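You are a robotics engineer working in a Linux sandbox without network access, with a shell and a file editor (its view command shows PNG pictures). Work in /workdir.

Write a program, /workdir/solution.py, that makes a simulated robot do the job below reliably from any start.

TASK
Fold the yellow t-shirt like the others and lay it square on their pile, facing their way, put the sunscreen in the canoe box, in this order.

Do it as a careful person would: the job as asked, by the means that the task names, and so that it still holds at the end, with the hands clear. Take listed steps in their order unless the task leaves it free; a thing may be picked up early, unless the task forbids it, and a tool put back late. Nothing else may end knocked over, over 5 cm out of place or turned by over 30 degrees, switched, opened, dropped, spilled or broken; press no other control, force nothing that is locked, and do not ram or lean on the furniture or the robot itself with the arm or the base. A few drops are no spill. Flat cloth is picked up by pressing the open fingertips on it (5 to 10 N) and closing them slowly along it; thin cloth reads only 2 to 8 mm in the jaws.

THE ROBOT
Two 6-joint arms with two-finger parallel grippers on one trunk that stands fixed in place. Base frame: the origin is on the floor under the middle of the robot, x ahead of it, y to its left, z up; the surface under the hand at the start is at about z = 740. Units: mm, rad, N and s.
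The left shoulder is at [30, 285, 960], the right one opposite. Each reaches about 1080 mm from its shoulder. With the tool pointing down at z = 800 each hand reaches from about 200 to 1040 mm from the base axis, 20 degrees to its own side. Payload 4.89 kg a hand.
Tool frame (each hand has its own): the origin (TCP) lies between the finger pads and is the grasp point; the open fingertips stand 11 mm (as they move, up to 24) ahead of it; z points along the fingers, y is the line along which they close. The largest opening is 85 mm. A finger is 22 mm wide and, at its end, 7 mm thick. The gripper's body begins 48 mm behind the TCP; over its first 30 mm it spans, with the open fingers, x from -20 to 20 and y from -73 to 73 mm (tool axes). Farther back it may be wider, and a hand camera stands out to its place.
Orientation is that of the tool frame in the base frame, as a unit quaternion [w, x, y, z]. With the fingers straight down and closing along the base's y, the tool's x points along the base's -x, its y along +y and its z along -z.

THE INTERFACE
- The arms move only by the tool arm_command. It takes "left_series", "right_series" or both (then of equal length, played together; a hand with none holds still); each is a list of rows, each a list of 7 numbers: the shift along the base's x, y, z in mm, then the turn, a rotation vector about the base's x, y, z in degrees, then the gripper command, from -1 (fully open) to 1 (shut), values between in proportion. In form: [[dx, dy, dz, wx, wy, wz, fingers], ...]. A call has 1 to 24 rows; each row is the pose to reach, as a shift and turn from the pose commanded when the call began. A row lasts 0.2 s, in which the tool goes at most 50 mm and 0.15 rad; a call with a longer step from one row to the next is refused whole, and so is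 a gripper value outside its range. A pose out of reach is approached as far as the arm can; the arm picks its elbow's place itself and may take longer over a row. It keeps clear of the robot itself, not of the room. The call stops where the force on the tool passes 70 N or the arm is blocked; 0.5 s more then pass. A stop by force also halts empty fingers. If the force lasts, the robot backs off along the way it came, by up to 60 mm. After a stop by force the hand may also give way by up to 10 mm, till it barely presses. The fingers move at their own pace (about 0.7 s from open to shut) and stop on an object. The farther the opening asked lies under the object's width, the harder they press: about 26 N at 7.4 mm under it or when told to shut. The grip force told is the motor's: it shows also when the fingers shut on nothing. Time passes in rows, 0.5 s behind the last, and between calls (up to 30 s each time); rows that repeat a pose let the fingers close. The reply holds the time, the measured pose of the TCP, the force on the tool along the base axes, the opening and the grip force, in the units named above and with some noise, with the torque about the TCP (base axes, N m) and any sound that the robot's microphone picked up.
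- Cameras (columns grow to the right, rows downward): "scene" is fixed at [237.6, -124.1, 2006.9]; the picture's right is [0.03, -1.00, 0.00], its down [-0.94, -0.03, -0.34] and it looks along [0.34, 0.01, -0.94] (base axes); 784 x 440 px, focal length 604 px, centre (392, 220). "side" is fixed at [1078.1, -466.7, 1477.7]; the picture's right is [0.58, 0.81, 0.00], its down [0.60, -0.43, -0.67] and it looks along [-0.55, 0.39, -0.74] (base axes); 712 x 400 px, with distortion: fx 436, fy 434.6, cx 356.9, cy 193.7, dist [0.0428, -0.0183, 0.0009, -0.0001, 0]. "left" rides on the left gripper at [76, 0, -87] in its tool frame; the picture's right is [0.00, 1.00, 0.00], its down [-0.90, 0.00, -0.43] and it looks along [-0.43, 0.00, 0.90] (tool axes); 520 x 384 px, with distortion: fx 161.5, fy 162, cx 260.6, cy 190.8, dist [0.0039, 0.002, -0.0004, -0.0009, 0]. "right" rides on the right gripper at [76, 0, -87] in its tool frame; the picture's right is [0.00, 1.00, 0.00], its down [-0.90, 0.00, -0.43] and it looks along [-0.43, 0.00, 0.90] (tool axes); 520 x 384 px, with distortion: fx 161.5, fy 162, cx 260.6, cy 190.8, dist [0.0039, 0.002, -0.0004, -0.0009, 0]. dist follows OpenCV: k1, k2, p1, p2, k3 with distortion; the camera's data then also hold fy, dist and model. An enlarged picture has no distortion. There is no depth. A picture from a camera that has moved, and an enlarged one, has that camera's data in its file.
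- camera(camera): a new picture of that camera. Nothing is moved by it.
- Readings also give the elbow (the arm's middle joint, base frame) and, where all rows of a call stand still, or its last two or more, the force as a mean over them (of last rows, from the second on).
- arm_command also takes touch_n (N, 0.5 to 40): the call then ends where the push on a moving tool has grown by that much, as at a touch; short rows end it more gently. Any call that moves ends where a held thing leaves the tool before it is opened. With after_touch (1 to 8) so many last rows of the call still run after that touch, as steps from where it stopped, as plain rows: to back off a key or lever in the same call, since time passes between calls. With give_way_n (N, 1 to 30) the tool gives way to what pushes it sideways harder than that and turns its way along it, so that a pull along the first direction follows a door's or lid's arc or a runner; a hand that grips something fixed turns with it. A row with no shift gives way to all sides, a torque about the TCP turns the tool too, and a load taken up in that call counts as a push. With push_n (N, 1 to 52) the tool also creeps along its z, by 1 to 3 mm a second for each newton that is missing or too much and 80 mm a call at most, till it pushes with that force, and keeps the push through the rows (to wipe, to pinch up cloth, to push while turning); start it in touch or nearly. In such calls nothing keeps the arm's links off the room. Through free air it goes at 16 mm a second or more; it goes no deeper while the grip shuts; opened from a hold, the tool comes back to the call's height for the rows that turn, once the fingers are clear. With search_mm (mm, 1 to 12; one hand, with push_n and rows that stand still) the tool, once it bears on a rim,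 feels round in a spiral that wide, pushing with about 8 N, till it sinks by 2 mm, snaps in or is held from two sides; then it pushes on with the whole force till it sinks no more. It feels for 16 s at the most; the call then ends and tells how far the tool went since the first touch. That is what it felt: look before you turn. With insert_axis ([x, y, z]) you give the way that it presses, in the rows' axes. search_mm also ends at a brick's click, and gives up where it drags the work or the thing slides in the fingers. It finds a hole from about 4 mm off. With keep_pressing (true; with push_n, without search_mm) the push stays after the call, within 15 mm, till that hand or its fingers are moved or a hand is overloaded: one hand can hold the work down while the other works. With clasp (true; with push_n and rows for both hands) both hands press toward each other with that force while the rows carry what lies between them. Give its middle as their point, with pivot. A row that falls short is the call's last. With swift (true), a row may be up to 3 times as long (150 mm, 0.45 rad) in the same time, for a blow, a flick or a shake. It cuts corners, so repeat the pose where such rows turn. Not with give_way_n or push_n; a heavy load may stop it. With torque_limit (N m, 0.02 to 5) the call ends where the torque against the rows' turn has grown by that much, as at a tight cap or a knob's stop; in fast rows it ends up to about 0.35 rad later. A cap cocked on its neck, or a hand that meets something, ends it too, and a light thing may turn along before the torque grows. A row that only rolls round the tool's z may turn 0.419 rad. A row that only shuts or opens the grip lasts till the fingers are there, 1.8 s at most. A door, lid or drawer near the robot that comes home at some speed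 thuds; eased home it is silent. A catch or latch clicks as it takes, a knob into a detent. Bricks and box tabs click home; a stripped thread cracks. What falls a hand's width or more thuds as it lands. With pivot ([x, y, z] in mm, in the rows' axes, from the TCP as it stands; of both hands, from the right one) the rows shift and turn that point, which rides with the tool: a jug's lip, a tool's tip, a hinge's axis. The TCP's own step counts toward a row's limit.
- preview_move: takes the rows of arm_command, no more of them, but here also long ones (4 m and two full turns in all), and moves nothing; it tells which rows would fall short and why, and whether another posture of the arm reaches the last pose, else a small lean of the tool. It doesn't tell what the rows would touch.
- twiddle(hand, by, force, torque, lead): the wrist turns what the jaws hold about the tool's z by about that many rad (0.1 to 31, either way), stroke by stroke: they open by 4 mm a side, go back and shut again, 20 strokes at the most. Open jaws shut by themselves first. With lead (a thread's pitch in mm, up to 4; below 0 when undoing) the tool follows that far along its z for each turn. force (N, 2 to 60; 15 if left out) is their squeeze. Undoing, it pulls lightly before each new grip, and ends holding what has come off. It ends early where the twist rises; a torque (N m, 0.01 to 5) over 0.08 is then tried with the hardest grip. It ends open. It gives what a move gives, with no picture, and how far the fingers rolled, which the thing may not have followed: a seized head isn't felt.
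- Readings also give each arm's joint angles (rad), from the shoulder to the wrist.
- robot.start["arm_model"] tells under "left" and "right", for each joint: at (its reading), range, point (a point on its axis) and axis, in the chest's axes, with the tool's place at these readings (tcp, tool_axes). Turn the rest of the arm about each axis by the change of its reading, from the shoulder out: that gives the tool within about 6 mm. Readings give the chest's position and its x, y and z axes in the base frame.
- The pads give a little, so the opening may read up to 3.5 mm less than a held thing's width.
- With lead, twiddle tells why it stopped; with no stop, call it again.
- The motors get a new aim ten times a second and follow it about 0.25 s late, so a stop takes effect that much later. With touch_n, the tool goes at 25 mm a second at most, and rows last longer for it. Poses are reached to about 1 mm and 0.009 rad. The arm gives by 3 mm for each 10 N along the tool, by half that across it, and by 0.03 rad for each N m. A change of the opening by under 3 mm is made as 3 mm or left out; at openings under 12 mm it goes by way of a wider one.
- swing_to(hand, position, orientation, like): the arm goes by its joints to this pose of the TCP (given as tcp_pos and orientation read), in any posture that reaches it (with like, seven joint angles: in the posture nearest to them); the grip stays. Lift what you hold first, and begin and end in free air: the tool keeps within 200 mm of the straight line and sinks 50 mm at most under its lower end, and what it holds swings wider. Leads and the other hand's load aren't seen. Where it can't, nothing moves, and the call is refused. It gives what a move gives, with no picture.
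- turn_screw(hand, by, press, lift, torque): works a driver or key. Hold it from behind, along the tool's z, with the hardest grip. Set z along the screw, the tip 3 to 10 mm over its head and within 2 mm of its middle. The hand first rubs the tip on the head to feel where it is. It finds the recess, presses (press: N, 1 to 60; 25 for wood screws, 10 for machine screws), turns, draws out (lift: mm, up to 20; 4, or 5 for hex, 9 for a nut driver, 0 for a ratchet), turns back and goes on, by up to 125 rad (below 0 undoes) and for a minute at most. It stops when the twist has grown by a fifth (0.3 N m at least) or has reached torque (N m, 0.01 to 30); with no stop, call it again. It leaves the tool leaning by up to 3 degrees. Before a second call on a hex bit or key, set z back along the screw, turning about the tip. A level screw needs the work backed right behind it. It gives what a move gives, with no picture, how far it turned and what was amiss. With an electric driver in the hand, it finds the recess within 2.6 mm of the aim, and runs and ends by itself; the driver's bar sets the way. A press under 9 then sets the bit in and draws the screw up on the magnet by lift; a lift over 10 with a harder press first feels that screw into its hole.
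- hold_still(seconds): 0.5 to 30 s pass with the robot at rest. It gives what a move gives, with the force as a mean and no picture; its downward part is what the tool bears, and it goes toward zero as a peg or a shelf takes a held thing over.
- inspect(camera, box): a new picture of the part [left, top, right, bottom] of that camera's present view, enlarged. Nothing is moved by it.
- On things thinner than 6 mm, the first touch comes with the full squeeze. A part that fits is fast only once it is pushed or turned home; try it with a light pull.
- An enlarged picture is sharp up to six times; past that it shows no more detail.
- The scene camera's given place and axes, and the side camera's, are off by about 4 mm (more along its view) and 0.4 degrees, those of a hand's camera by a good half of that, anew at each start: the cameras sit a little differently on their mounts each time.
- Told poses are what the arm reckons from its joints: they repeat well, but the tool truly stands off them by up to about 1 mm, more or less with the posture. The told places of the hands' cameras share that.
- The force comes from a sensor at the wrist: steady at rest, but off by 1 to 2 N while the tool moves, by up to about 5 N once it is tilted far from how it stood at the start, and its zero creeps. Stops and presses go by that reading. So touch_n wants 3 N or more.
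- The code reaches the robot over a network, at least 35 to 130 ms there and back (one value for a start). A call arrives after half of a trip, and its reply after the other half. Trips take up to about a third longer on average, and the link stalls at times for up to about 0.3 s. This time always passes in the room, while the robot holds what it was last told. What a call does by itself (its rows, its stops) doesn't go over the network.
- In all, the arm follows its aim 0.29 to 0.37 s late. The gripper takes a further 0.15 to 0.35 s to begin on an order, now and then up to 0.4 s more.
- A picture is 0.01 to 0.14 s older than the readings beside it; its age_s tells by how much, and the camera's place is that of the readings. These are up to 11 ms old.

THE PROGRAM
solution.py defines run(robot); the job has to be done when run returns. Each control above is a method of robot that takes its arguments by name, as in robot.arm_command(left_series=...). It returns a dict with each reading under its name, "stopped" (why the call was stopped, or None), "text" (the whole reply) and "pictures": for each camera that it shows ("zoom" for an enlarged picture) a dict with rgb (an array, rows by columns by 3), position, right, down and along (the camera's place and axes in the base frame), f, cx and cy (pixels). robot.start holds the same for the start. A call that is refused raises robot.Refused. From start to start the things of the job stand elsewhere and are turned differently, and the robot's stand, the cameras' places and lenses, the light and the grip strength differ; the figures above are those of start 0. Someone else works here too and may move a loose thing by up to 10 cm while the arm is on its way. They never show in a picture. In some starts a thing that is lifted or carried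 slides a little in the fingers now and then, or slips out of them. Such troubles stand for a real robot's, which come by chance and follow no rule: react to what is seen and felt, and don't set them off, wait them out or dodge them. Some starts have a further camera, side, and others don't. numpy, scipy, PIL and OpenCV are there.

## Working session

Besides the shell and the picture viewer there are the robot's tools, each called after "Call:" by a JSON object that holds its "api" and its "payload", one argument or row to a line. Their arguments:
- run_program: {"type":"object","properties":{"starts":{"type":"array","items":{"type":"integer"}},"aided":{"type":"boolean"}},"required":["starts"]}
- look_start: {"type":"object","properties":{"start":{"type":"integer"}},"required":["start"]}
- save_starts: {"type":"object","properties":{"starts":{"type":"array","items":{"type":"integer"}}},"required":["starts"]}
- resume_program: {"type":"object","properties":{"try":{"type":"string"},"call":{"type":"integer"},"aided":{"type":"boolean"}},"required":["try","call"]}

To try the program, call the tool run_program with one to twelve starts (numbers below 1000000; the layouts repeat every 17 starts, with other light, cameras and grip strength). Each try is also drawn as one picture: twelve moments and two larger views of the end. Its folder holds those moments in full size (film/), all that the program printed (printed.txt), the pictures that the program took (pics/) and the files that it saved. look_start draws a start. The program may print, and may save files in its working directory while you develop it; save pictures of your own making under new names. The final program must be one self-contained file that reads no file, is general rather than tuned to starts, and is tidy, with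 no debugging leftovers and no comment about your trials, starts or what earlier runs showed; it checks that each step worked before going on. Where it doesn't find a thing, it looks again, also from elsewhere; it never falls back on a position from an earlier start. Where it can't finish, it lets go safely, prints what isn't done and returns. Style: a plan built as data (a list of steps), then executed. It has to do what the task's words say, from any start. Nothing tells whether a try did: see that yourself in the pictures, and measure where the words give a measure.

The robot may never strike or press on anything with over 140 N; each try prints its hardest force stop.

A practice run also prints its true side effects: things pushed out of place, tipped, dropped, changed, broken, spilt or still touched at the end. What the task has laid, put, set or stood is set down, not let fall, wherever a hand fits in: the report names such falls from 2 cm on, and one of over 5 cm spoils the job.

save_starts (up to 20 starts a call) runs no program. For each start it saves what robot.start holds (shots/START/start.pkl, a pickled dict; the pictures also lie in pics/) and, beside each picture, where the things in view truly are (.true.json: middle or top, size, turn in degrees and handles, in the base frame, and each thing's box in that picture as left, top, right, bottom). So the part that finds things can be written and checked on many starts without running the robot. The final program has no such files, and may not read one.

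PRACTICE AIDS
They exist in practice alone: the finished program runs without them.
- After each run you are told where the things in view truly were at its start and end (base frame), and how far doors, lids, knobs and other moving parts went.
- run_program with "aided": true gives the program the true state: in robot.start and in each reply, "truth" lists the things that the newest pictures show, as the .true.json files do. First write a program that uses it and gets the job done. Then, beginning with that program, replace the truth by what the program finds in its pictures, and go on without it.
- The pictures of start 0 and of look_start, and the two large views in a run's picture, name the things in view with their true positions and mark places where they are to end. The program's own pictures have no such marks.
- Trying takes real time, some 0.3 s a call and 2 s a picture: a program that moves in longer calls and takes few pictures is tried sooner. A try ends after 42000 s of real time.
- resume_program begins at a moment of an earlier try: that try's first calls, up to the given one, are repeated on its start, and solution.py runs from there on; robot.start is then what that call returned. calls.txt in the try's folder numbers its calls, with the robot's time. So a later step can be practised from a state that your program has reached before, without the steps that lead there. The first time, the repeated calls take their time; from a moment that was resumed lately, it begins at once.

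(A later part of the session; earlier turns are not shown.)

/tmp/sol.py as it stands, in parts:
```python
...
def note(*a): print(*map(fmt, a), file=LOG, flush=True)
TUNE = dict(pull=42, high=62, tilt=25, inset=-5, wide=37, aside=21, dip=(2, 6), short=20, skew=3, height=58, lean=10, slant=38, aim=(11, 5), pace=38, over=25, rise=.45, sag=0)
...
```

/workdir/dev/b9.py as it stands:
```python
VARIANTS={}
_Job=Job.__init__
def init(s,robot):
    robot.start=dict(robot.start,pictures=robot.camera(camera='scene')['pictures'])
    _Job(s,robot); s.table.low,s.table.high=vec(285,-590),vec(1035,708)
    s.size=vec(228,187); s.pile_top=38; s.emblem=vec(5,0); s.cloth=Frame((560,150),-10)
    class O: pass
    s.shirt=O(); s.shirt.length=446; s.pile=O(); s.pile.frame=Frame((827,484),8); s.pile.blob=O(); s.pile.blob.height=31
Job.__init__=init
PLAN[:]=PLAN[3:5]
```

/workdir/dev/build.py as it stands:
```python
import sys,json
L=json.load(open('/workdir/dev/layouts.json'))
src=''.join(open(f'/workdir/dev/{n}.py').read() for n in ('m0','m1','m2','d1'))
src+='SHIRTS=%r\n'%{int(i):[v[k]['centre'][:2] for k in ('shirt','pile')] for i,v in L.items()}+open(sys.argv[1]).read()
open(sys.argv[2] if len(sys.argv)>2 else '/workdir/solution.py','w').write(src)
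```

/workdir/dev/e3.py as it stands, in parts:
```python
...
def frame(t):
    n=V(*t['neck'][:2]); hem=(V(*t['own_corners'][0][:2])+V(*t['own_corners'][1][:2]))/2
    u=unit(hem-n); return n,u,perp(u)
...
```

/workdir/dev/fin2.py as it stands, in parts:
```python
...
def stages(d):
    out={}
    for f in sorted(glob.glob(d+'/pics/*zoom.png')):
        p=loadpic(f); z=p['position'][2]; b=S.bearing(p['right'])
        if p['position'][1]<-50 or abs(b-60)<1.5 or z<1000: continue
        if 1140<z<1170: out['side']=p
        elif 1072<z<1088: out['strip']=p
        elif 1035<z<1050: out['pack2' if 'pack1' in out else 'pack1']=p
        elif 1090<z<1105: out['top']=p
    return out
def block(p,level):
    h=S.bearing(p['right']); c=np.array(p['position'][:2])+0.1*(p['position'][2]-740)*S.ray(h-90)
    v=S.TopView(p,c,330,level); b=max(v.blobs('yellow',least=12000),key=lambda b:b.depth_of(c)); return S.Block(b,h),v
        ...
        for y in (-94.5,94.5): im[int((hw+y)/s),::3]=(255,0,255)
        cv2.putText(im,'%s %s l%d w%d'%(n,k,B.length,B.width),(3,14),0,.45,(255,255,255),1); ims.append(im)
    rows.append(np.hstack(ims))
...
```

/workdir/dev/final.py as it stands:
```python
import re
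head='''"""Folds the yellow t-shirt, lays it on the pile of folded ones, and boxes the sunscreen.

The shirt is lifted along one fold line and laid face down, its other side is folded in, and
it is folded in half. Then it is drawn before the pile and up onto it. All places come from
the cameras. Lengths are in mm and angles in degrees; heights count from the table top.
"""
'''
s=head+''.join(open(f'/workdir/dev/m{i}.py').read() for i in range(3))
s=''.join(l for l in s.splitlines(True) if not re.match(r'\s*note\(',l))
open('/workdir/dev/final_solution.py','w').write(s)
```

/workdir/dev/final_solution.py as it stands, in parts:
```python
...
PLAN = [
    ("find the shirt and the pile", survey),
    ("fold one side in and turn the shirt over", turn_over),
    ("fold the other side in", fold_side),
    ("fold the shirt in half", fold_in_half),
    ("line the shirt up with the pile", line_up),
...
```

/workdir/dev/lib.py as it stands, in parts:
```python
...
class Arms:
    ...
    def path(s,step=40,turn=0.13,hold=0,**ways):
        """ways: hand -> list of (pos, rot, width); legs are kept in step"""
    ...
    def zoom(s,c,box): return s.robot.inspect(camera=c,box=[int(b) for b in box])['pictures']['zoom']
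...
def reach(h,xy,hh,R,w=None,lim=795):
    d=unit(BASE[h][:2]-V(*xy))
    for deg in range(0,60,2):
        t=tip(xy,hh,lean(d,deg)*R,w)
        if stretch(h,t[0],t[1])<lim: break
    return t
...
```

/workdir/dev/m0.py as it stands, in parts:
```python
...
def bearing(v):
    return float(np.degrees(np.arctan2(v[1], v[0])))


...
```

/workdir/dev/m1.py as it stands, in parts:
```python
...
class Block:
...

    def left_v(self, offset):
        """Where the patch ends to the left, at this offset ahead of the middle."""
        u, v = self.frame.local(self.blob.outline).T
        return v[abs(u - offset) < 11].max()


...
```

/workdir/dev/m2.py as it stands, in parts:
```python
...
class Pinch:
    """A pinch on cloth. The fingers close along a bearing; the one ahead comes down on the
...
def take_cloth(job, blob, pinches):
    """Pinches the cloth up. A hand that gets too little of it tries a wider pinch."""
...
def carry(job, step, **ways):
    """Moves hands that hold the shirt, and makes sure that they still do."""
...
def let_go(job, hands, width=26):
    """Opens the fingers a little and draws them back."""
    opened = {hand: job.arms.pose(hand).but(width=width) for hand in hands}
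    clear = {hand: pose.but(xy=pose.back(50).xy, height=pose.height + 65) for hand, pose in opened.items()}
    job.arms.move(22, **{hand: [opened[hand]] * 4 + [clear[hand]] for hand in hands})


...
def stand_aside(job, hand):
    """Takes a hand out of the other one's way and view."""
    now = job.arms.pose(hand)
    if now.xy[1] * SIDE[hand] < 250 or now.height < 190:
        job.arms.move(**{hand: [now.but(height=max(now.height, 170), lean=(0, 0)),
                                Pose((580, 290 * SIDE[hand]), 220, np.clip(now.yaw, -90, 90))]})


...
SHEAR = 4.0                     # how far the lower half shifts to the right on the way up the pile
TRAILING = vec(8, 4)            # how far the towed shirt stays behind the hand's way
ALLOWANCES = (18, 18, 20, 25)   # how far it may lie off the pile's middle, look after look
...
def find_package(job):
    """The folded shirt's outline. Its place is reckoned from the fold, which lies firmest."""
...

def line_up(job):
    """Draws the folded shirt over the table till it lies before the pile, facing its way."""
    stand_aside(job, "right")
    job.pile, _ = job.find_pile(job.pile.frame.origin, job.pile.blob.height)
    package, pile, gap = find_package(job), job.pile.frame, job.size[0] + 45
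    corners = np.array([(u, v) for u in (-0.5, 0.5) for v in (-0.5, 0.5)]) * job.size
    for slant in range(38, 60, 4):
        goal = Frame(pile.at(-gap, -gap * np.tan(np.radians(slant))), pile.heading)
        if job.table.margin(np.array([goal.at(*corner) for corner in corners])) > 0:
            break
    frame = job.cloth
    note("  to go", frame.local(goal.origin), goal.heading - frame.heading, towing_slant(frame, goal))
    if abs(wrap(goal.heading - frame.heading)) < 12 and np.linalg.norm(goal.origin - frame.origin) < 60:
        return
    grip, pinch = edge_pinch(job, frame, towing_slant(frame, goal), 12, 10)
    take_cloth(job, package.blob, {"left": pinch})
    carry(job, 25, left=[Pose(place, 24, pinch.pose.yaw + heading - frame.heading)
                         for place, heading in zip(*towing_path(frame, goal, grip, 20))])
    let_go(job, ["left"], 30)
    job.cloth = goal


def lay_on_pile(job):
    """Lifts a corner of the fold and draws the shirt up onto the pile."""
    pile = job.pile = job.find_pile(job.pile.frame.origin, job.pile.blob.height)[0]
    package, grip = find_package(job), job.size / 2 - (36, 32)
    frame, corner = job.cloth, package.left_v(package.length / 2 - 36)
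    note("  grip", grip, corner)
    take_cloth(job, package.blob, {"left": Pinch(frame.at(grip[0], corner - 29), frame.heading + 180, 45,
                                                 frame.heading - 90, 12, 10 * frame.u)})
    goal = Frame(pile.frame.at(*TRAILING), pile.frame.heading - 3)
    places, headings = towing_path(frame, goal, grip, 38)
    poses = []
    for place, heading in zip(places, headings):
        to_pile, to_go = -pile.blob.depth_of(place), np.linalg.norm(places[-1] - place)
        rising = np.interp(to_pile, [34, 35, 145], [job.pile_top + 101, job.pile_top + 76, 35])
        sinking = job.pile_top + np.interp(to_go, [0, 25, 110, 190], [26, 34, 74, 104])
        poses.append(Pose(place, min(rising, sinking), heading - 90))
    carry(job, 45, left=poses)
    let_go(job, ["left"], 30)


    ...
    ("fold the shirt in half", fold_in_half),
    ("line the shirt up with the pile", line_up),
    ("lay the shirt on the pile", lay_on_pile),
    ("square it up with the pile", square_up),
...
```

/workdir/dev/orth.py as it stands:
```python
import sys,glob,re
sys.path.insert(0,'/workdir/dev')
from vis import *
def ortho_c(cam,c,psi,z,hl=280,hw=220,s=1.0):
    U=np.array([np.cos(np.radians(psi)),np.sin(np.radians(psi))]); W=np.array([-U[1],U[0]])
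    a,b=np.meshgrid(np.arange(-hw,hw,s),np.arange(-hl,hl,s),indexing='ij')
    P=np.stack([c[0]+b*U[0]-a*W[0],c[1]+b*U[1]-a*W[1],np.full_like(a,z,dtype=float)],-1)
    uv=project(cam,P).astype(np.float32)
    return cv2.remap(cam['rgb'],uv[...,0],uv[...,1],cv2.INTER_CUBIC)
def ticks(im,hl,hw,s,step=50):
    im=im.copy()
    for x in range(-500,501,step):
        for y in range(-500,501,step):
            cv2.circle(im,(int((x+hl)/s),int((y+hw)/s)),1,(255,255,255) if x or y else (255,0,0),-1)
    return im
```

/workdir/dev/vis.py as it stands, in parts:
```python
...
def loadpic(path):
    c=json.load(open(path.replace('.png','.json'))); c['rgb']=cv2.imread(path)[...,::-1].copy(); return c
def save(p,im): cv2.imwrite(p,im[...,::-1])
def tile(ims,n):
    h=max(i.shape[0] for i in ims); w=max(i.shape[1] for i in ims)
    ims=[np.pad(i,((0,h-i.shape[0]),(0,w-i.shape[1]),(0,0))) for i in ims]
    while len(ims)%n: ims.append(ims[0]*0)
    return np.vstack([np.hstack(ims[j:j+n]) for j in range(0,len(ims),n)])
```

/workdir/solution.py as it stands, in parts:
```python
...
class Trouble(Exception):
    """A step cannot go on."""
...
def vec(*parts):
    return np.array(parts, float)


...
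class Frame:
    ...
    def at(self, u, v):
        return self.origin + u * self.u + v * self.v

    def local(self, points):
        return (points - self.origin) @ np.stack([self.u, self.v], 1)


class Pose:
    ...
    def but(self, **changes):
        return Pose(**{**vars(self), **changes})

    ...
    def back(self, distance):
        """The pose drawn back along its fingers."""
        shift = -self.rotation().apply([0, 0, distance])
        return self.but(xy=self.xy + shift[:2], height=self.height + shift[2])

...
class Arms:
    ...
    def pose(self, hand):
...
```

View /tmp/a.png

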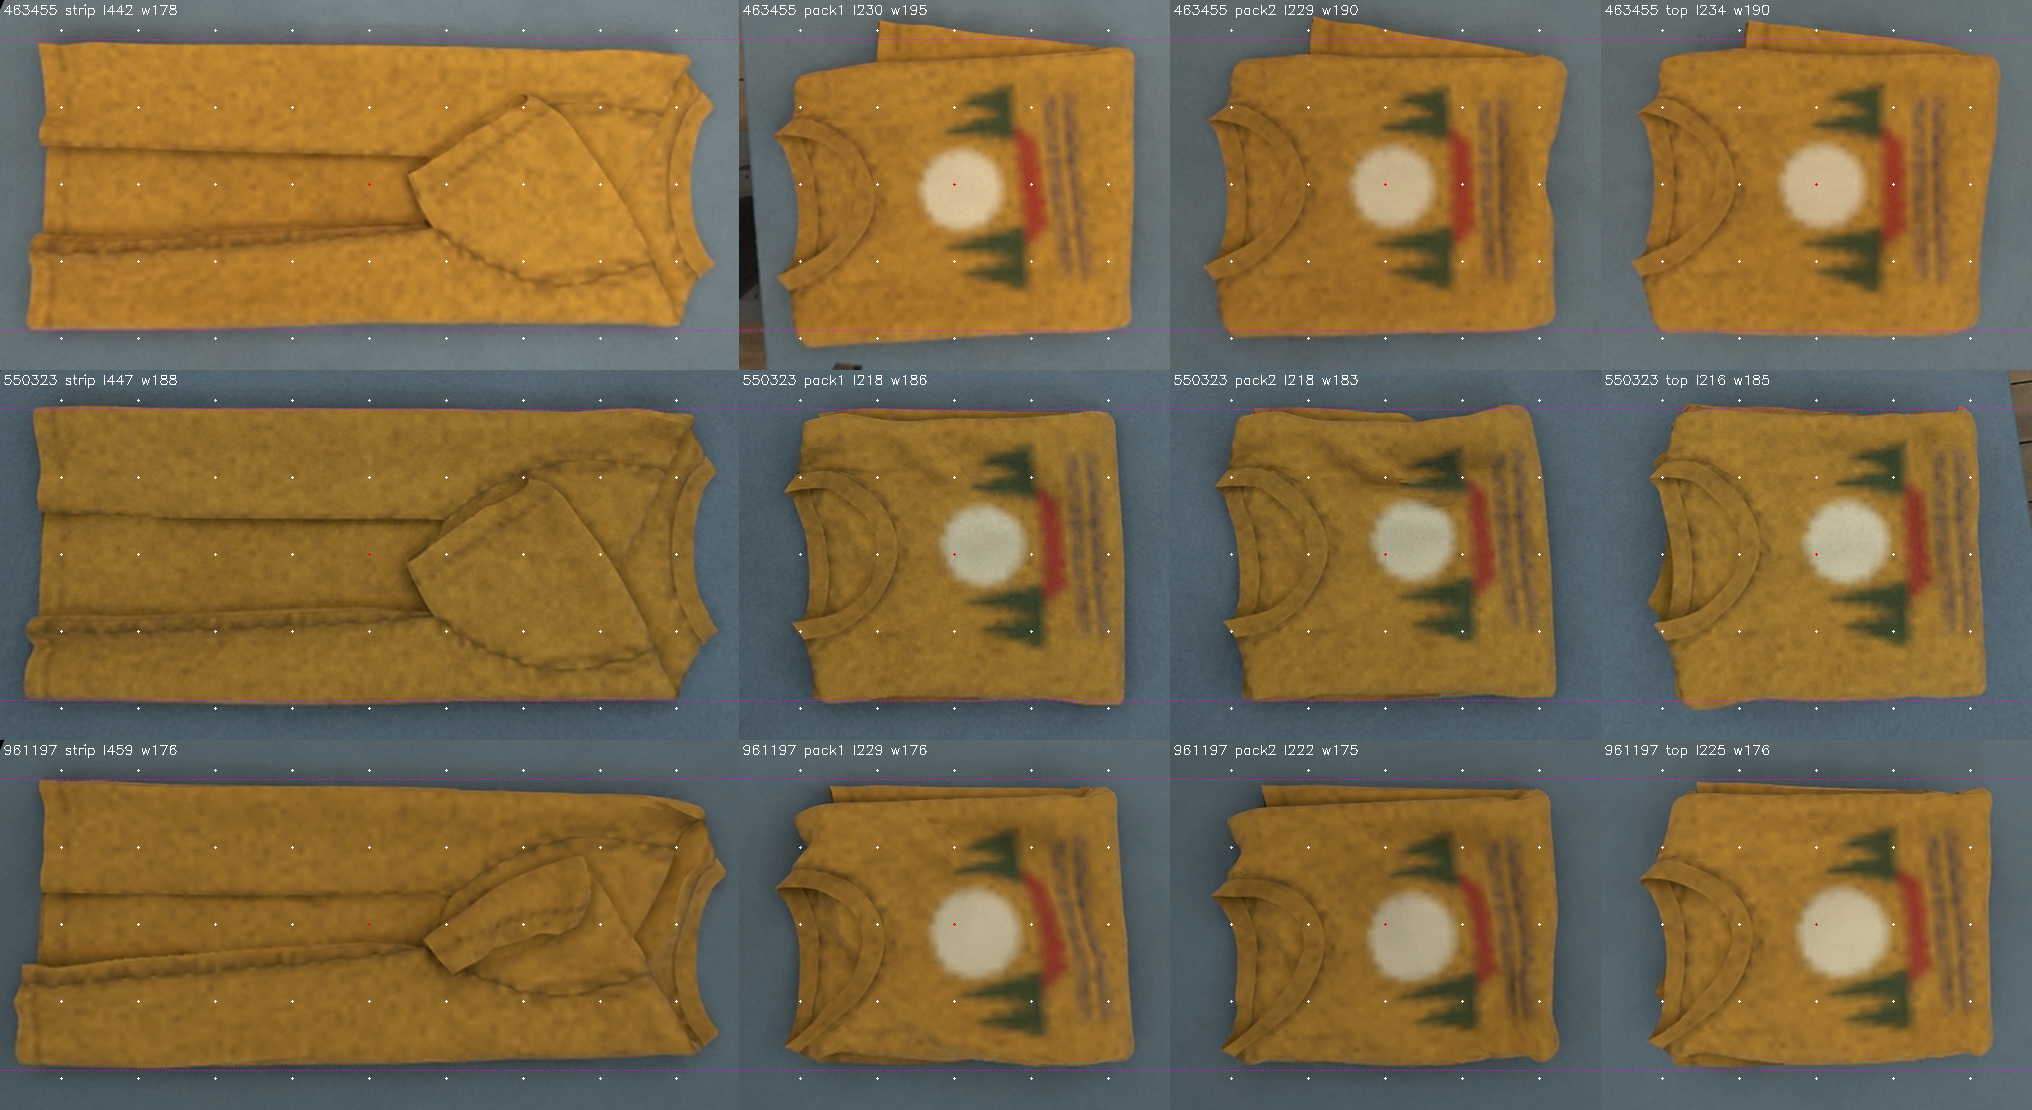

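```bash
cd /workdir; cp solution.py dev/final_031.py; cp dev/m2.py dev/m2_031.py; cp dev/m1.py dev/m1_031.py
cat > dev/fin4.py <<'E'
import sys; sys.path.insert(0,'/workdir/dev')
from fin2 import *
def sv(B,u0,s):
    u,v=B.frame.local(B.blob.outline).T; return (s*v)[abs(u-u0)<11].max()
for run in sys.argv[1:]:
  out=[]
  for d in sorted(glob.glob(f'/workdir/runs/{run}_start*'),key=lambda d:int(d.split('start')[1])%17):
    st=stages(d); row=[]
    if 'top' not in st: continue
    for k,lv in (('pack1',22),('top',60)):
        B,_=block(st[k],lv); r=30-B.length/2
        row+=[sv(B,r+42,s)-sv(B,r,s) for s in (1,-1)]
    out.append('%s:%d,%d>%d,%d'%(d.split('start')[1],*row))
  print(run,'  '.join(out))
E
python dev/fin4.py 020 024 025 031; grep -n inspect runs/031_start463455/calls.txt | sed -n '10,16p'; sed -n '48,54p' runs/031_start463455/calls.txt
```

```text
020 885564:0,4>-3,5  640986:5,5>2,4  917441:4,-1>-1,3  91463:0,10>-2,9  542084:11,0>-3,0  850891:5,-5>0,-1  293173:7,12>0,12  42731:-4,1>-3,-1  2205:2,2>-1,1  163893:6,2>-2,0  740160:3,10>0,12  655110:-1,1>-1,0
024 121023:1,20>0,12  517345:1,0>-3,0  88997:-4,10>-1,0  15439:7,-2>-2,1  730290:4,9>2,8  359623:1,2>0,8  883343:7,-3>-2,-2  452768:0,5>-2,0  697467:8,1>-1,0  898187:14,16>0,14  204775:-5,10>0,7  444612:3,14>-1,19
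025 890630:10,0>2,2  363428:9,-1>1,2  220171:14,0>1,8  268268:3,-2>-1,1  215501:3,4>0,1  916770:10,3>-1,1  200952:11,2>0,0  387783:17,-2>7,-2  663609:10,-4>0,0  199850:7,9>-1,8  308600:14,0>-1,0
031 961197:0,1>0,0  463455:30,-2>20,1  147121:13,3>0,10  32033:2,0>0,4  687282:11,0>-1,6  435139:13,3>0,7  422527:3,2>-1,6  357962:10,-1>0,0  306845:8,8>-1,10  206359:13,-2>0,0  574717:8,0>0,0  550323:1,0>-1,-5
42:42 85.8 s inspect
44:44 88.6 s inspect
45:45 88.7 s inspect
54:54 109.5 s inspect
56:56 113.0 s inspect
58:58 114.8 s inspect
65:65 127.6 s inspect
48 93.3 s arm_command
49 98.8 s arm_command
50 100.0 s arm_command
51 102.7 s arm_command
52 106.1 s arm_command
53 109.4 s arm_command
54 109.5 s inspect
```

```bash
cd /workdir; python - <<'E'
def sub(f,a,b):
    s=open(f).read(); assert s.count(a)==1,(f,a,s.count(a)); open(f,'w').write(s.replace(a,b))
sub('dev/m1.py','''    def left_v(self, offset):
        """Where the patch ends to the left, at this offset ahead of the middle."""
        u, v = self.frame.local(self.blob.outline).T
        return v[abs(u - offset) < 11].max()
''','''    def reach(self, side, offset):
        """How far the patch reaches to the left (1) or right (-1), this far ahead of the middle."""
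        u, v = self.frame.local(self.blob.outline).T
        return (side * v)[abs(u - offset) < 11].max()
''')
f='dev/m2.py'
sub(f,'package.left_v(package.length / 2 - 36)','package.reach(1, package.length / 2 - 36)')
sub(f,'''def line_up(job):
''','''def even_out(job):
    """Draws a shoulder outward where the lower half shows too far beside it."""
    stand_aside(job, "right")
    for allowed in SKEWS:
        package = find_package(job)
        frame, shoulder = package.frame, 30 - package.length / 2
        excess, side = max((package.reach(side, shoulder + 42) - package.reach(side, shoulder) - usual, side)
                           for side, usual in ((1, 2.5 * SHEAR), (-1, 0)))
        note("  excess", excess, side)
        if excess < allowed:
            return
        if allowed == SKEWS[-1]:
            raise Trouble("the shirt's halves do not lie on each other")
        anchor = frame.at(shoulder + 4, side * (package.reach(side, shoulder) - 28))
        pinch = Pinch(anchor, frame.heading - side * 90, 38, frame.heading, 8)
        take_cloth(job, package.blob, {"left": pinch})
        lifted = job.arms.pose("left").back(22)
        carry(job, 10, left=[lifted, lifted.but(xy=anchor + side * (excess + 6) * frame.v)])
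        let_go(job, ["left"], 30)


def line_up(job):
''')
sub(f,'''TRAILING = vec(8, 4) ''','''SKEWS = (11, 11, 25)            # how far it may show beside the upper half, look after look
TRAILING = vec(8, 4) ''')
sub(f,'''    ("line the shirt up with the pile", line_up),
''','''    ("even out its halves", even_out),
    ("line the shirt up with the pile", line_up),
''')
E
sed -i 's/s.cloth=Frame((560,150),-10)/s.cloth=Frame((430,180),-10)/; s/PLAN\[3:5\]/PLAN[4:8]/' dev/b9.py; python dev/build.py dev/b9.py; python -c "import ast;ast.parse(open('/workdir/solution.py').read())"
```

```text
(no output)
```

Call:
{"api": "resume_program", "payload": {
  "try": "031_start463455",
  "call": 52
}}

```text
start 463455: the program ran to its end; ended at 161 s after 36 calls; force stops 0; side effects: none; picture: runs/032_start463455/film.png
truly, at the start (base frame, mm): yellow t-shirt middle [757.0, 36.0, 742.0], its own corners (two of the hem, then the upper outer ends) [[993.0, -125.0, 742.0], [984.0, 208.0, 742.0], [636.0, 285.0, 743.0], [649.0, -219.0, 743.0]], the middle of its top edge [554.0, 31.0, 742.0], 100% lying open; sunscreen middle [861.0, -320.0, 789.0], turned 175.0 degrees; camp box top [640.0, -336.0, 744.0], turned 116.0 degrees; canoe box middle [640.0, -336.0, 767.0], turned 116.0 degrees
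truly, at the end (base frame, mm): yellow t-shirt middle [838.0, 482.0, 792.0], its own corners (two of the hem, then the upper outer ends) [[755.0, 435.0, 791.0], [767.0, 502.0, 788.0], [798.0, 423.0, 796.0], [790.0, 507.0, 789.0]], the middle of its top edge [717.0, 475.0, 783.0], 30% lying open; sunscreen middle [861.0, -320.0, 789.0], turned 175.0 degrees; camp box top [640.0, -336.0, 744.0], turned 116.0 degrees; canoe box middle [640.0, -336.0, 767.0], turned 116.0 degrees; folded yellow t-shirt middle [827.0, 484.0, 771.0], turned 98.0 degrees; folded yellow t-shirt middle [827.0, 475.0, 750.0], turned 96.0 degrees
The shirt lies folded on the pile, and the sunscreen is in the canoe box.
```

```bash
cd /workdir; cat > dev/fin5.py <<'E'
"""all package looks of tries: python dev/fin5.py dir..."""
import sys; sys.path.insert(0,'/workdir/dev')
from fin2 import *
rows=[]
for d in sys.argv[1:]:
    ims=[]
    for f in sorted(glob.glob(d+'/pics/*zoom.png')):
        p=loadpic(f); z=p['position'][2]; b=S.bearing(p['right'])
        if p['position'][1]<-50 or abs(b-60)<1.5 or not(1035<z<1050 or 1090<z<1105): continue
        level=22 if z<1060 else 60
        B,v=block(p,level); hl,hw,s=135,120,.8
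        im=ticks(ortho_c(p,B.frame.origin,B.frame.heading,740+level,hl,hw,s),hl,hw,s)
        cv2.putText(im,'%s l%d w%d'%(d.split('start')[1],B.length,B.width),(3,14),0,.45,(255,255,255),1); ims.append(im)
    rows.append(np.hstack(ims))
save('/tmp/a.png',tile(rows,1))
E
python dev/fin5.py runs/032_start463455; awk '/STEP line_up/{exit} 1' runs/032_start463455/log.txt | cut -c1-130
```

```text
STEP even_out 1
  t=107.9   | l (421 134) h191 y-100 F[0, 0, -1] w26.1 g0 
FOUND shirt [436.5, 166.0] 41145 null
  block [431.7, 169.1] -4.9 230.8 195.0
  pale 2120.4
  emblem [3.2, -3.1]
  excess 20.9 1
  t=111.3   | l (356 242) h83 y-4 F[0, -1, -1] w38.0 g0 
  changed 0.0
  t=112.8   | l (356 241) h8 y-5 F[0, -1, 0] w38.0 g0 
  t=113.9 {'push_n': 7}  | l (356 241) h4 y-5 F[1, 0, 1] w38.0 g0 
  t=116.0 {'push_n': 7}  | l (355 225) h4 y-5 F[-1, 1, 8] w5.0 g10 
  t=117.9   | l (356 249) h24 y-4 F[0, -2, -1] w4.3 g9 
  t=120.5   | l (356 249) h89 y-4 F[0, 0, -1] w30.4 g0 
  t=123.6   | l (429 122) h190 y-95 F[0, 0, 0] w30.4 g0 
FOUND shirt [435.1, 171.9] 40082 null
  block [431.8, 172.5] -4.7 233.3 185.3
  pale 2090.3
  emblem [-0.2, 5.2]
  excess 8.5 1
```

View /tmp/a.png

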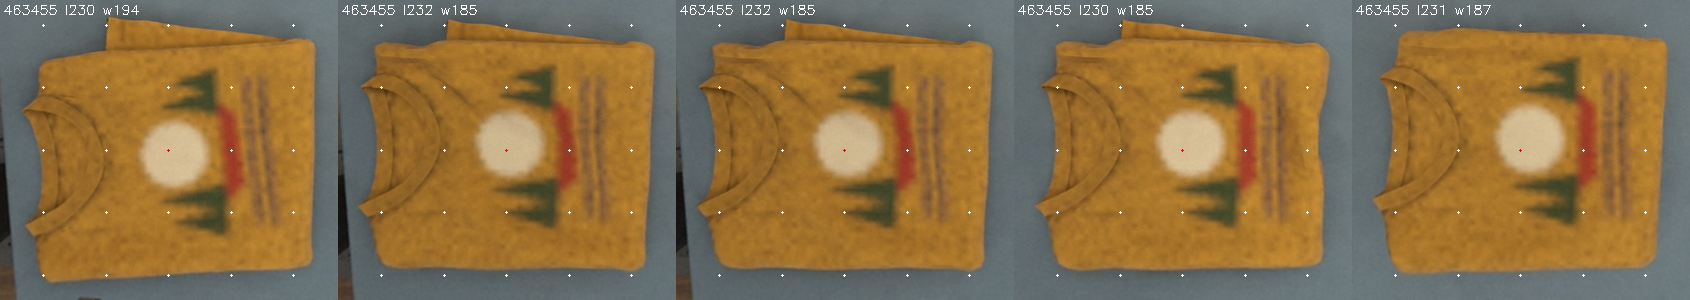

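```bash
cd /workdir; cat > dev/b10.py <<'E'
VARIANTS={0:dict(sh=20),3:dict(sh=-12),6:dict(sh=26),8:dict(sh=-18),11:dict(sh=-14),14:dict(sh=22)}
_fih=fold_in_half
def fold_in_half(job):
    global SHEAR
    SHEAR=TUNE.get('sh',4)
    try: _fih(job)
    finally: SHEAR=4.0
PLAN[3]=(PLAN[3][0],fold_in_half)
PLAN.pop()
E
python dev/build.py dev/b10.py; python -c "import ast;ast.parse(open('/workdir/solution.py').read())"
```

```text
(no output)
```

Call:
{"api": "run_program", "payload": {
  "starts": [340,343,346,348,351,354]
}}

```text
start 340: the program ran to its end; ended at 148 s after 78 calls; force stops 0; side effects: none; picture: runs/033_start340/film.png
truly, at the start (base frame, mm): yellow t-shirt middle [712.0, 75.0, 742.0], its own corners (two of the hem, then the upper outer ends) [[932.0, -106.0, 742.0], [954.0, 226.0, 742.0], [614.0, 335.0, 743.0], [581.0, -169.0, 743.0]], the middle of its top edge [509.0, 89.0, 742.0], 100% lying open; sunscreen middle [809.0, -384.0, 789.0], turned 96.0 degrees; camp box top [642.0, -328.0, 744.0], turned 67.0 degrees; canoe box middle [642.0, -328.0, 767.0], turned 67.0 degrees
truly, at the end (base frame, mm): yellow t-shirt middle [738.0, 503.0, 794.0], its own corners (two of the hem, then the upper outer ends) [[647.0, 443.0, 791.0], [646.0, 509.0, 788.0], [708.0, 433.0, 802.0], [781.0, 518.0, 789.0]], the middle of its top edge [628.0, 465.0, 784.0], 28% lying open; sunscreen middle [809.0, -384.0, 789.0], turned 96.0 degrees; camp box top [642.0, -328.0, 744.0], turned 67.0 degrees; canoe box middle [642.0, -328.0, 767.0], turned 67.0 degrees; folded yellow t-shirt middle [720.0, 508.0, 771.0], turned 103.0 degrees; folded yellow t-shirt middle [721.0, 499.0, 750.0], turned 100.0 degrees
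The shirt lies folded on the pile, and the sunscreen is in the canoe box.

start 343: the program ran to its end; ended at 161 s after 87 calls; force stops 0; side effects: none; picture: runs/033_start343/film.png
truly, at the start (base frame, mm): yellow t-shirt middle [680.0, 74.0, 742.0], its own corners (two of the hem, then the upper outer ends) [[928.0, -66.0, 742.0], [892.0, 265.0, 742.0], [539.0, 313.0, 743.0], [593.0, -189.0, 743.0]], the middle of its top edge [478.0, 52.0, 742.0], 100% lying open; sunscreen middle [845.0, -298.0, 789.0], turned -3.0 degrees; camp box top [583.0, -265.0, 744.0], turned 168.0 degrees; canoe box middle [583.0, -265.0, 767.0], turned 168.0 degrees; folded yellow t-shirt middle [666.0, 519.0, 771.0], turned 98.0 degrees; folded yellow t-shirt middle [666.0, 511.0, 750.0], turned 95.0 degrees
truly, at the end (base frame, mm): yellow t-shirt middle [679.0, 514.0, 792.0], its own corners (two of the hem, then the upper outer ends) [[605.0, 435.0, 791.0], [593.0, 523.0, 789.0], [644.0, 466.0, 801.0], [662.0, 524.0, 786.0]], the middle of its top edge [560.0, 500.0, 783.0], 30% lying open; sunscreen middle [845.0, -298.0, 789.0], turned -3.0 degrees; camp box top [583.0, -265.0, 744.0], turned 168.0 degrees; canoe box middle [583.0, -265.0, 767.0], turned 168.0 degrees; folded yellow t-shirt middle [666.0, 519.0, 771.0], turned 98.0 degrees; folded yellow t-shirt middle [666.0, 511.0, 750.0], turned 95.0 degrees
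The shirt lies folded on the pile, and the sunscreen is in the canoe box.

start 346: the program ran to its end; ended at 175 s after 88 calls; force stops 0; side effects: none; picture: runs/033_start346/film.png
truly, at the start (base frame, mm): yellow t-shirt middle [782.0, 145.0, 742.0], its own corners (two of the hem, then the upper outer ends) [[1013.0, -22.0, 742.0], [1013.0, 311.0, 742.0], [667.0, 397.0, 743.0], [667.0, -107.0, 743.0]], the middle of its top edge [579.0, 145.0, 742.0], 100% lying open; sunscreen middle [866.0, -50.0, 789.0], turned -96.0 degrees; camp box top [793.0, -311.0, 744.0], turned 137.0 degrees; canoe box middle [793.0, -311.0, 767.0], turned 137.0 degrees
truly, at the end (base frame, mm): yellow t-shirt middle [850.0, 549.0, 793.0], its own corners (two of the hem, then the upper outer ends) [[745.0, 542.0, 791.0], [776.0, 632.0, 790.0], [802.0, 521.0, 796.0], [830.0, 574.0, 786.0]], the middle of its top edge [747.0, 584.0, 787.0], 28% lying open; sunscreen middle [866.0, -50.0, 789.0], turned -96.0 degrees; camp box top [793.0, -311.0, 744.0], turned 137.0 degrees; folded yellow t-shirt middle [846.0, 557.0, 771.0], turned 72.0 degrees; folded yellow t-shirt middle [848.0, 552.0, 750.0], turned 70.0 degrees; canoe box middle [793.0, -311.0, 767.0], turned 137.0 degrees
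The shirt lies folded on the pile, and the sunscreen is in the canoe box.

start 348: the program ran to its end; ended at 166 s after 87 calls; force stops 0; side effects: none; picture: runs/033_start348/film.png
truly, at the start (base frame, mm): yellow t-shirt middle [659.0, 127.0, 742.0], its own corners (two of the hem, then the upper outer ends) [[887.0, -45.0, 742.0], [894.0, 288.0, 742.0], [550.0, 382.0, 743.0], [539.0, -123.0, 743.0]], the middle of its top edge [456.0, 132.0, 742.0], 100% lying open; sunscreen middle [814.0, -218.0, 789.0], turned -75.0 degrees; camp box top [642.0, -264.0, 744.0], turned 53.0 degrees; canoe box middle [642.0, -264.0, 767.0], turned 53.0 degrees
truly, at the end (base frame, mm): yellow t-shirt middle [787.0, 545.0, 793.0], its own corners (two of the hem, then the upper outer ends) [[702.0, 452.0, 791.0], [709.0, 559.0, 788.0], [733.0, 506.0, 796.0], [771.0, 561.0, 786.0]], the middle of its top edge [670.0, 539.0, 783.0], 30% lying open; sunscreen middle [814.0, -218.0, 789.0], turned -75.0 degrees; camp box top [642.0, -264.0, 744.0], turned 53.0 degrees; canoe box middle [642.0, -264.0, 767.0], turned 53.0 degrees; folded yellow t-shirt middle [775.0, 550.0, 771.0], turned 96.0 degrees; folded yellow t-shirt middle [775.0, 543.0, 750.0], turned 93.0 degrees
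The shirt lies folded on the pile, and the sunscreen is in the canoe box.

start 351: the program ran to its end; ended at 166 s after 88 calls; force stops 0; side effects: none; picture: runs/033_start351/film.png
truly, at the start (base frame, mm): yellow t-shirt middle [682.0, 145.0, 742.0], its own corners (two of the hem, then the upper outer ends) [[913.0, -22.0, 742.0], [913.0, 311.0, 742.0], [567.0, 397.0, 743.0], [567.0, -107.0, 743.0]], the middle of its top edge [479.0, 145.0, 742.0], 100% lying open; sunscreen middle [885.0, -176.0, 789.0], turned 127.0 degrees; camp box top [643.0, -234.0, 744.0], turned 78.0 degrees; canoe box middle [643.0, -234.0, 767.0], turned 78.0 degrees; folded yellow t-shirt middle [769.0, 512.0, 771.0], turned 84.0 degrees; folded yellow t-shirt middle [770.0, 514.0, 750.0], turned 81.0 degrees
truly, at the end (base frame, mm): yellow t-shirt middle [784.0, 501.0, 793.0], its own corners (two of the hem, then the upper outer ends) [[687.0, 433.0, 790.0], [700.0, 526.0, 789.0], [730.0, 458.0, 793.0], [760.0, 551.0, 791.0]], the middle of its top edge [669.0, 514.0, 783.0], 30% lying open; sunscreen middle [885.0, -176.0, 789.0], turned 127.0 degrees; camp box top [643.0, -234.0, 744.0], turned 78.0 degrees; canoe box middle [643.0, -234.0, 767.0], turned 78.0 degrees; folded yellow t-shirt middle [769.0, 512.0, 771.0], turned 84.0 degrees; folded yellow t-shirt middle [770.0, 514.0, 750.0], turned 81.0 degrees
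The shirt lies folded on the pile, and the sunscreen is in the canoe box.

start 354: the program ran to its end; ended at 154 s after 78 calls; force stops 0; side effects: none; picture: runs/033_start354/film.png
truly, at the start (base frame, mm): yellow t-shirt middle [621.0, 131.0, 742.0], its own corners (two of the hem, then the upper outer ends) [[853.0, -35.0, 742.0], [852.0, 298.0, 742.0], [505.0, 383.0, 743.0], [507.0, -122.0, 743.0]], the middle of its top edge [418.0, 130.0, 742.0], 100% lying open; sunscreen middle [790.0, -114.0, 789.0], turned 151.0 degrees; camp box top [562.0, -265.0, 744.0], turned 116.0 degrees; canoe box middle [562.0, -265.0, 767.0], turned 116.0 degrees
truly, at the end (base frame, mm): yellow t-shirt middle [761.0, 563.0, 794.0], its own corners (two of the hem, then the upper outer ends) [[678.0, 565.0, 794.0], [745.0, 608.0, 788.0], [685.0, 555.0, 807.0], [718.0, 491.0, 788.0]], the middle of its top edge [641.0, 619.0, 780.0], 32% lying open; sunscreen middle [790.0, -114.0, 789.0], turned 151.0 degrees; camp box top [562.0, -265.0, 744.0], turned 116.0 degrees; canoe box middle [562.0, -265.0, 767.0], turned 116.0 degrees; folded yellow t-shirt middle [752.0, 578.0, 771.0], turned 63.0 degrees; folded yellow t-shirt middle [753.0, 569.0, 750.0], turned 61.0 degrees
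The shirt lies folded on the pile, and the sunscreen is in the canoe box.
```

```bash
cd /workdir; python dev/final.py && cp dev/final_solution.py solution.py; for d in runs/033_start*; do echo $d $(grep -h "layout\|excess\|MISSED\|TROUBLE\|AGAIN" $d/log.txt | tr '\n' ';'); done; python dev/fin5.py runs/033_start*
```

```text
runs/033_start340 layout 0 {'sh': 20}; excess 3.1 -1;
runs/033_start343 layout 3 {'sh': -12}; excess 17.1 -1; excess 3.6 -1;
runs/033_start346 layout 6 {'sh': 26}; excess 20.3 1; excess 0.9 -1;
runs/033_start348 layout 8 {'sh': -18}; excess 21.0 -1; excess 6.7 -1;
runs/033_start351 layout 11 {'sh': -14}; excess 16.7 -1; excess 5.8 -1;
runs/033_start354 layout 14 {'sh': 22}; excess -2.8 -1;
```

View /tmp/a.png

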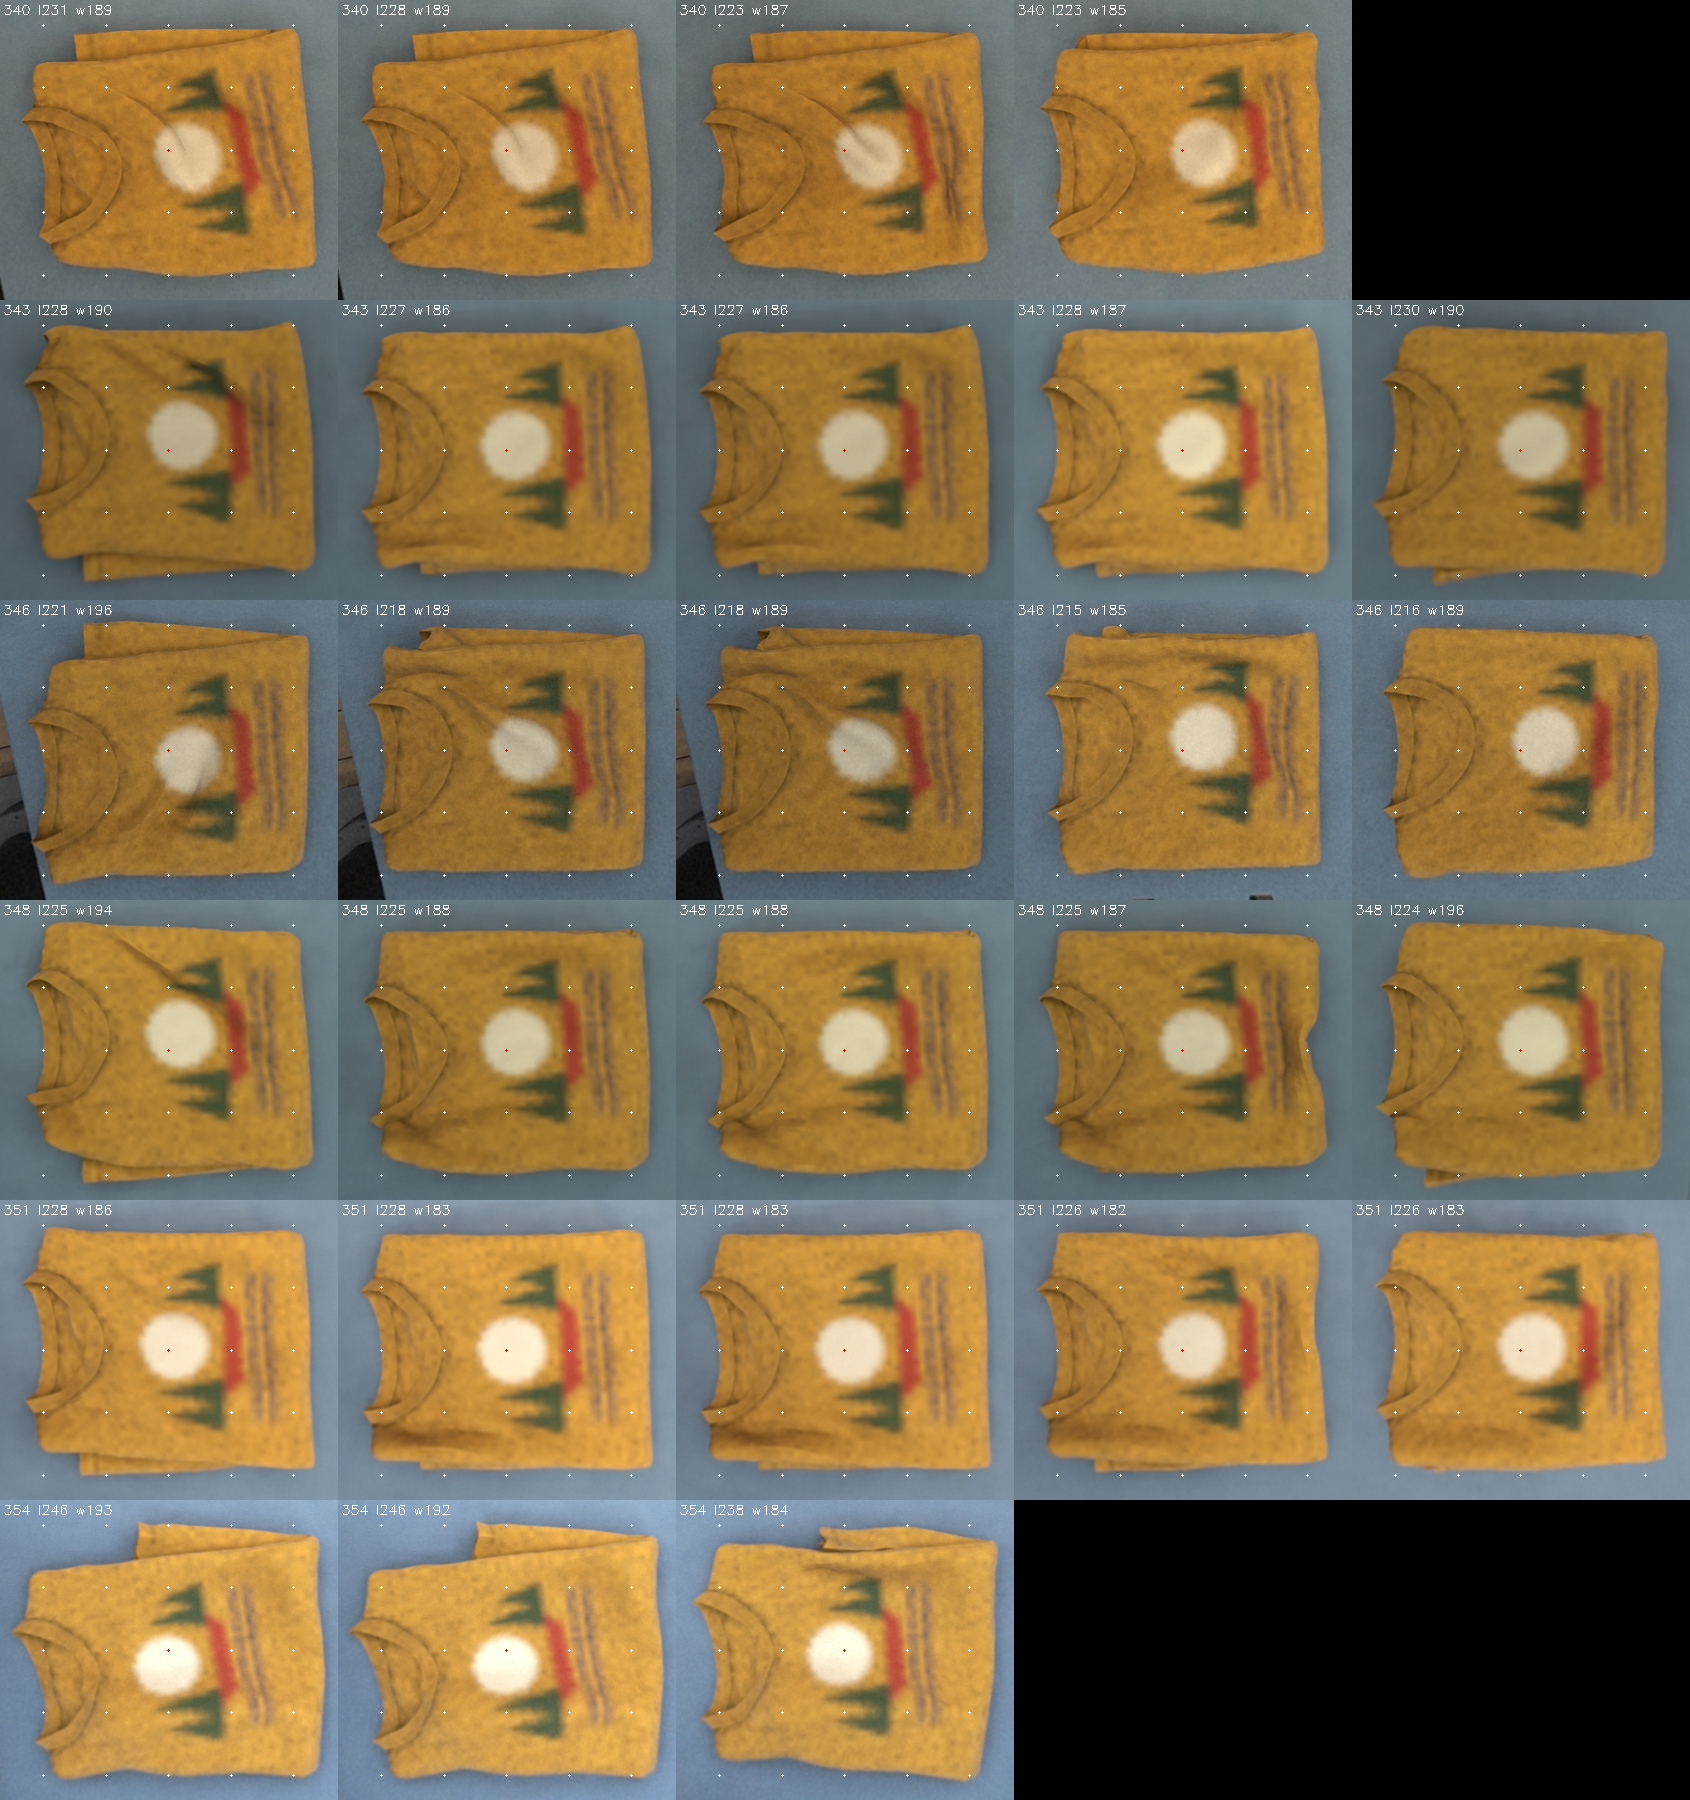

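```bash
cd /workdir; python - <<'E'
def sub(f,a,b):
    s=open(f).read(); assert s.count(a)==1,(f,a,s.count(a)); open(f,'w').write(s.replace(a,b))
sub('dev/m1.py','''    def reach(self, side, offset):
        """How far the patch reaches to the left (1) or right (-1), this far ahead of the middle."""
        u, v = self.frame.local(self.blob.outline).T
        return (side * v)[abs(u - offset) < 11].max()
''','''    def reach(self, side, offset, span=11):
        """How far the patch reaches to the left (1) or right (-1), this far ahead of the middle."""
        u, v = self.frame.local(self.blob.outline).T
        return (side * v)[abs(u - offset) < span].max()

    def ledge(self, side):
        """The largest step outward in the rear half of one side: its size and its offset."""
        return max((self.reach(side, u + 6, 4) - self.reach(side, u - 6, 4), u)
                   for u in np.arange(36 - self.length / 2, 10, 2))
''')
f='dev/m2.py'
sub(f,'''        frame, shoulder = package.frame, 30 - package.length / 2
        excess, side = max((package.reach(side, shoulder + 42) - package.reach(side, shoulder) - usual, side)
                           for side, usual in ((1, 2.5 * SHEAR), (-1, 0)))
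''','''        excess, side = max((package.ledge(1)[0] - 2.5 * SHEAR, 1), (package.ledge(-1)[0], -1))
''')
sub(f,'''        anchor = frame.at(shoulder + 4, side * (package.reach(side, shoulder) - 28))
''','''        frame, shoulder = package.frame, min(34 - package.length / 2, package.ledge(side)[1] - 12)
        anchor = frame.at(shoulder, side * (package.reach(side, shoulder, 4) - 28))
''')
E
python dev/final.py; cat > dev/fin4.py <<'E'
import sys; sys.path.insert(0,'/workdir/dev')
from fin2 import *
for run in sys.argv[1:]:
  out=[]
  for d in sorted(glob.glob(f'/workdir/runs/{run}_start*'),key=lambda d:int(d.split('start')[1])%17):
    st=stages(d); row=[]
    if 'top' not in st: continue
    for k,lv in (('pack1',22),('top',60)):
        B,_=block(st[k],lv); row+=[B.ledge(s)[0] for s in (1,-1)]
    out.append('%s%s:%d,%d>%d,%d'%('*' if row[0]>=21 or row[1]>=11 else '',d.split('start')[1],*row))
  print(run,'  '.join(out))
E
python dev/fin4.py 020 024 025 031 033; sed -n '/^def even_out/,/^def line_up/p' dev/final_solution.py; sed -n '/^STRIP_HEADING/,/^def survey/p' dev/final_solution.py
```

```text
020 885564:0,3>0,2  640986:6,5>1,2  917441:4,1>0,1  91463:7,5>0,3  542084:10,0>0,4  850891:5,0>0,2  293173:11,9>0,10  42731:0,1>0,21  2205:1,2>0,8  163893:6,1>0,5  740160:3,10>0,12  655110:0,6>1,0
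024 *121023:2,20>0,12  517345:0,0>0,0  *88997:0,11>0,14  15439:8,0>0,4  *730290:5,11>2,9  359623:3,1>0,8  883343:5,0>0,0  452768:1,6>0,0  697467:5,1>0,0  *898187:14,12>0,12  *204775:1,11>0,8  *444612:5,14>5,19
025 890630:10,1>2,1  363428:8,1>2,1  220171:15,1>1,8  268268:7,1>0,0  215501:4,2>0,7  916770:9,3>0,9  200952:10,2>0,1  387783:16,0>5,1  663609:12,0>1,1  199850:7,3>0,2  308600:13,2>1,0
031 961197:2,0>5,0  *463455:28,0>18,1  147121:12,6>1,10  32033:2,1>2,3  687282:10,2>10,7  435139:13,1>0,8  422527:2,3>0,7  357962:9,2>3,0  306845:8,7>3,11  206359:11,1>1,0  574717:7,1>0,1  550323:1,0>0,1
033 *340:22,2>1,2  *343:0,19>1,13  *346:28,0>0,0  *348:0,23>0,15  *351:0,17>0,2
def even_out(job):
    """Draws a shoulder outward where the lower half shows too far beside it."""
    stand_aside(job, "right")
    for allowed in SKEWS:
        package = find_package(job)
        excess, side = max((package.ledge(1)[0] - 2.5 * SHEAR, 1), (package.ledge(-1)[0], -1))
        if excess < allowed:
            return
        if allowed == SKEWS[-1]:
            raise Trouble("the shirt's halves do not lie on each other")
        frame, shoulder = package.frame, min(34 - package.length / 2, package.ledge(side)[1] - 12)
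        anchor = frame.at(shoulder, side * (package.reach(side, shoulder, 4) - 28))
        pinch = Pinch(anchor, frame.heading - side * 90, 38, frame.heading, 8)
        take_cloth(job, package.blob, {"left": pinch})
        lifted = job.arms.pose("left").back(22)
        carry(job, 10, left=[lifted, lifted.but(xy=anchor + side * (excess + 6) * frame.v)])
        let_go(job, ["left"], 30)


def line_up(job):
STRIP_HEADING = -12.0           # of the shirt lying face down, from its hem to its collar
ROUNDED_EDGES = vec(6, 9)       # length and width of the pile that its top does not show
FOLDED_HEIGHT = 19.0            # of one shirt in the pile
BEND_LOSS = 37.0                # length of cloth that goes into the bend of the half fold
SHEAR = 4.0                     # how far the lower half shifts to the right on the way up the pile
SKEWS = (11, 11, 25)            # how far it may show beside the upper half, look after look
TRAILING = vec(8, 4)            # how far the towed shirt stays behind the hand's way
ALLOWANCES = (18, 18, 20, 25)   # how far it may lie off the pile's middle, look after look


def survey(job):
```

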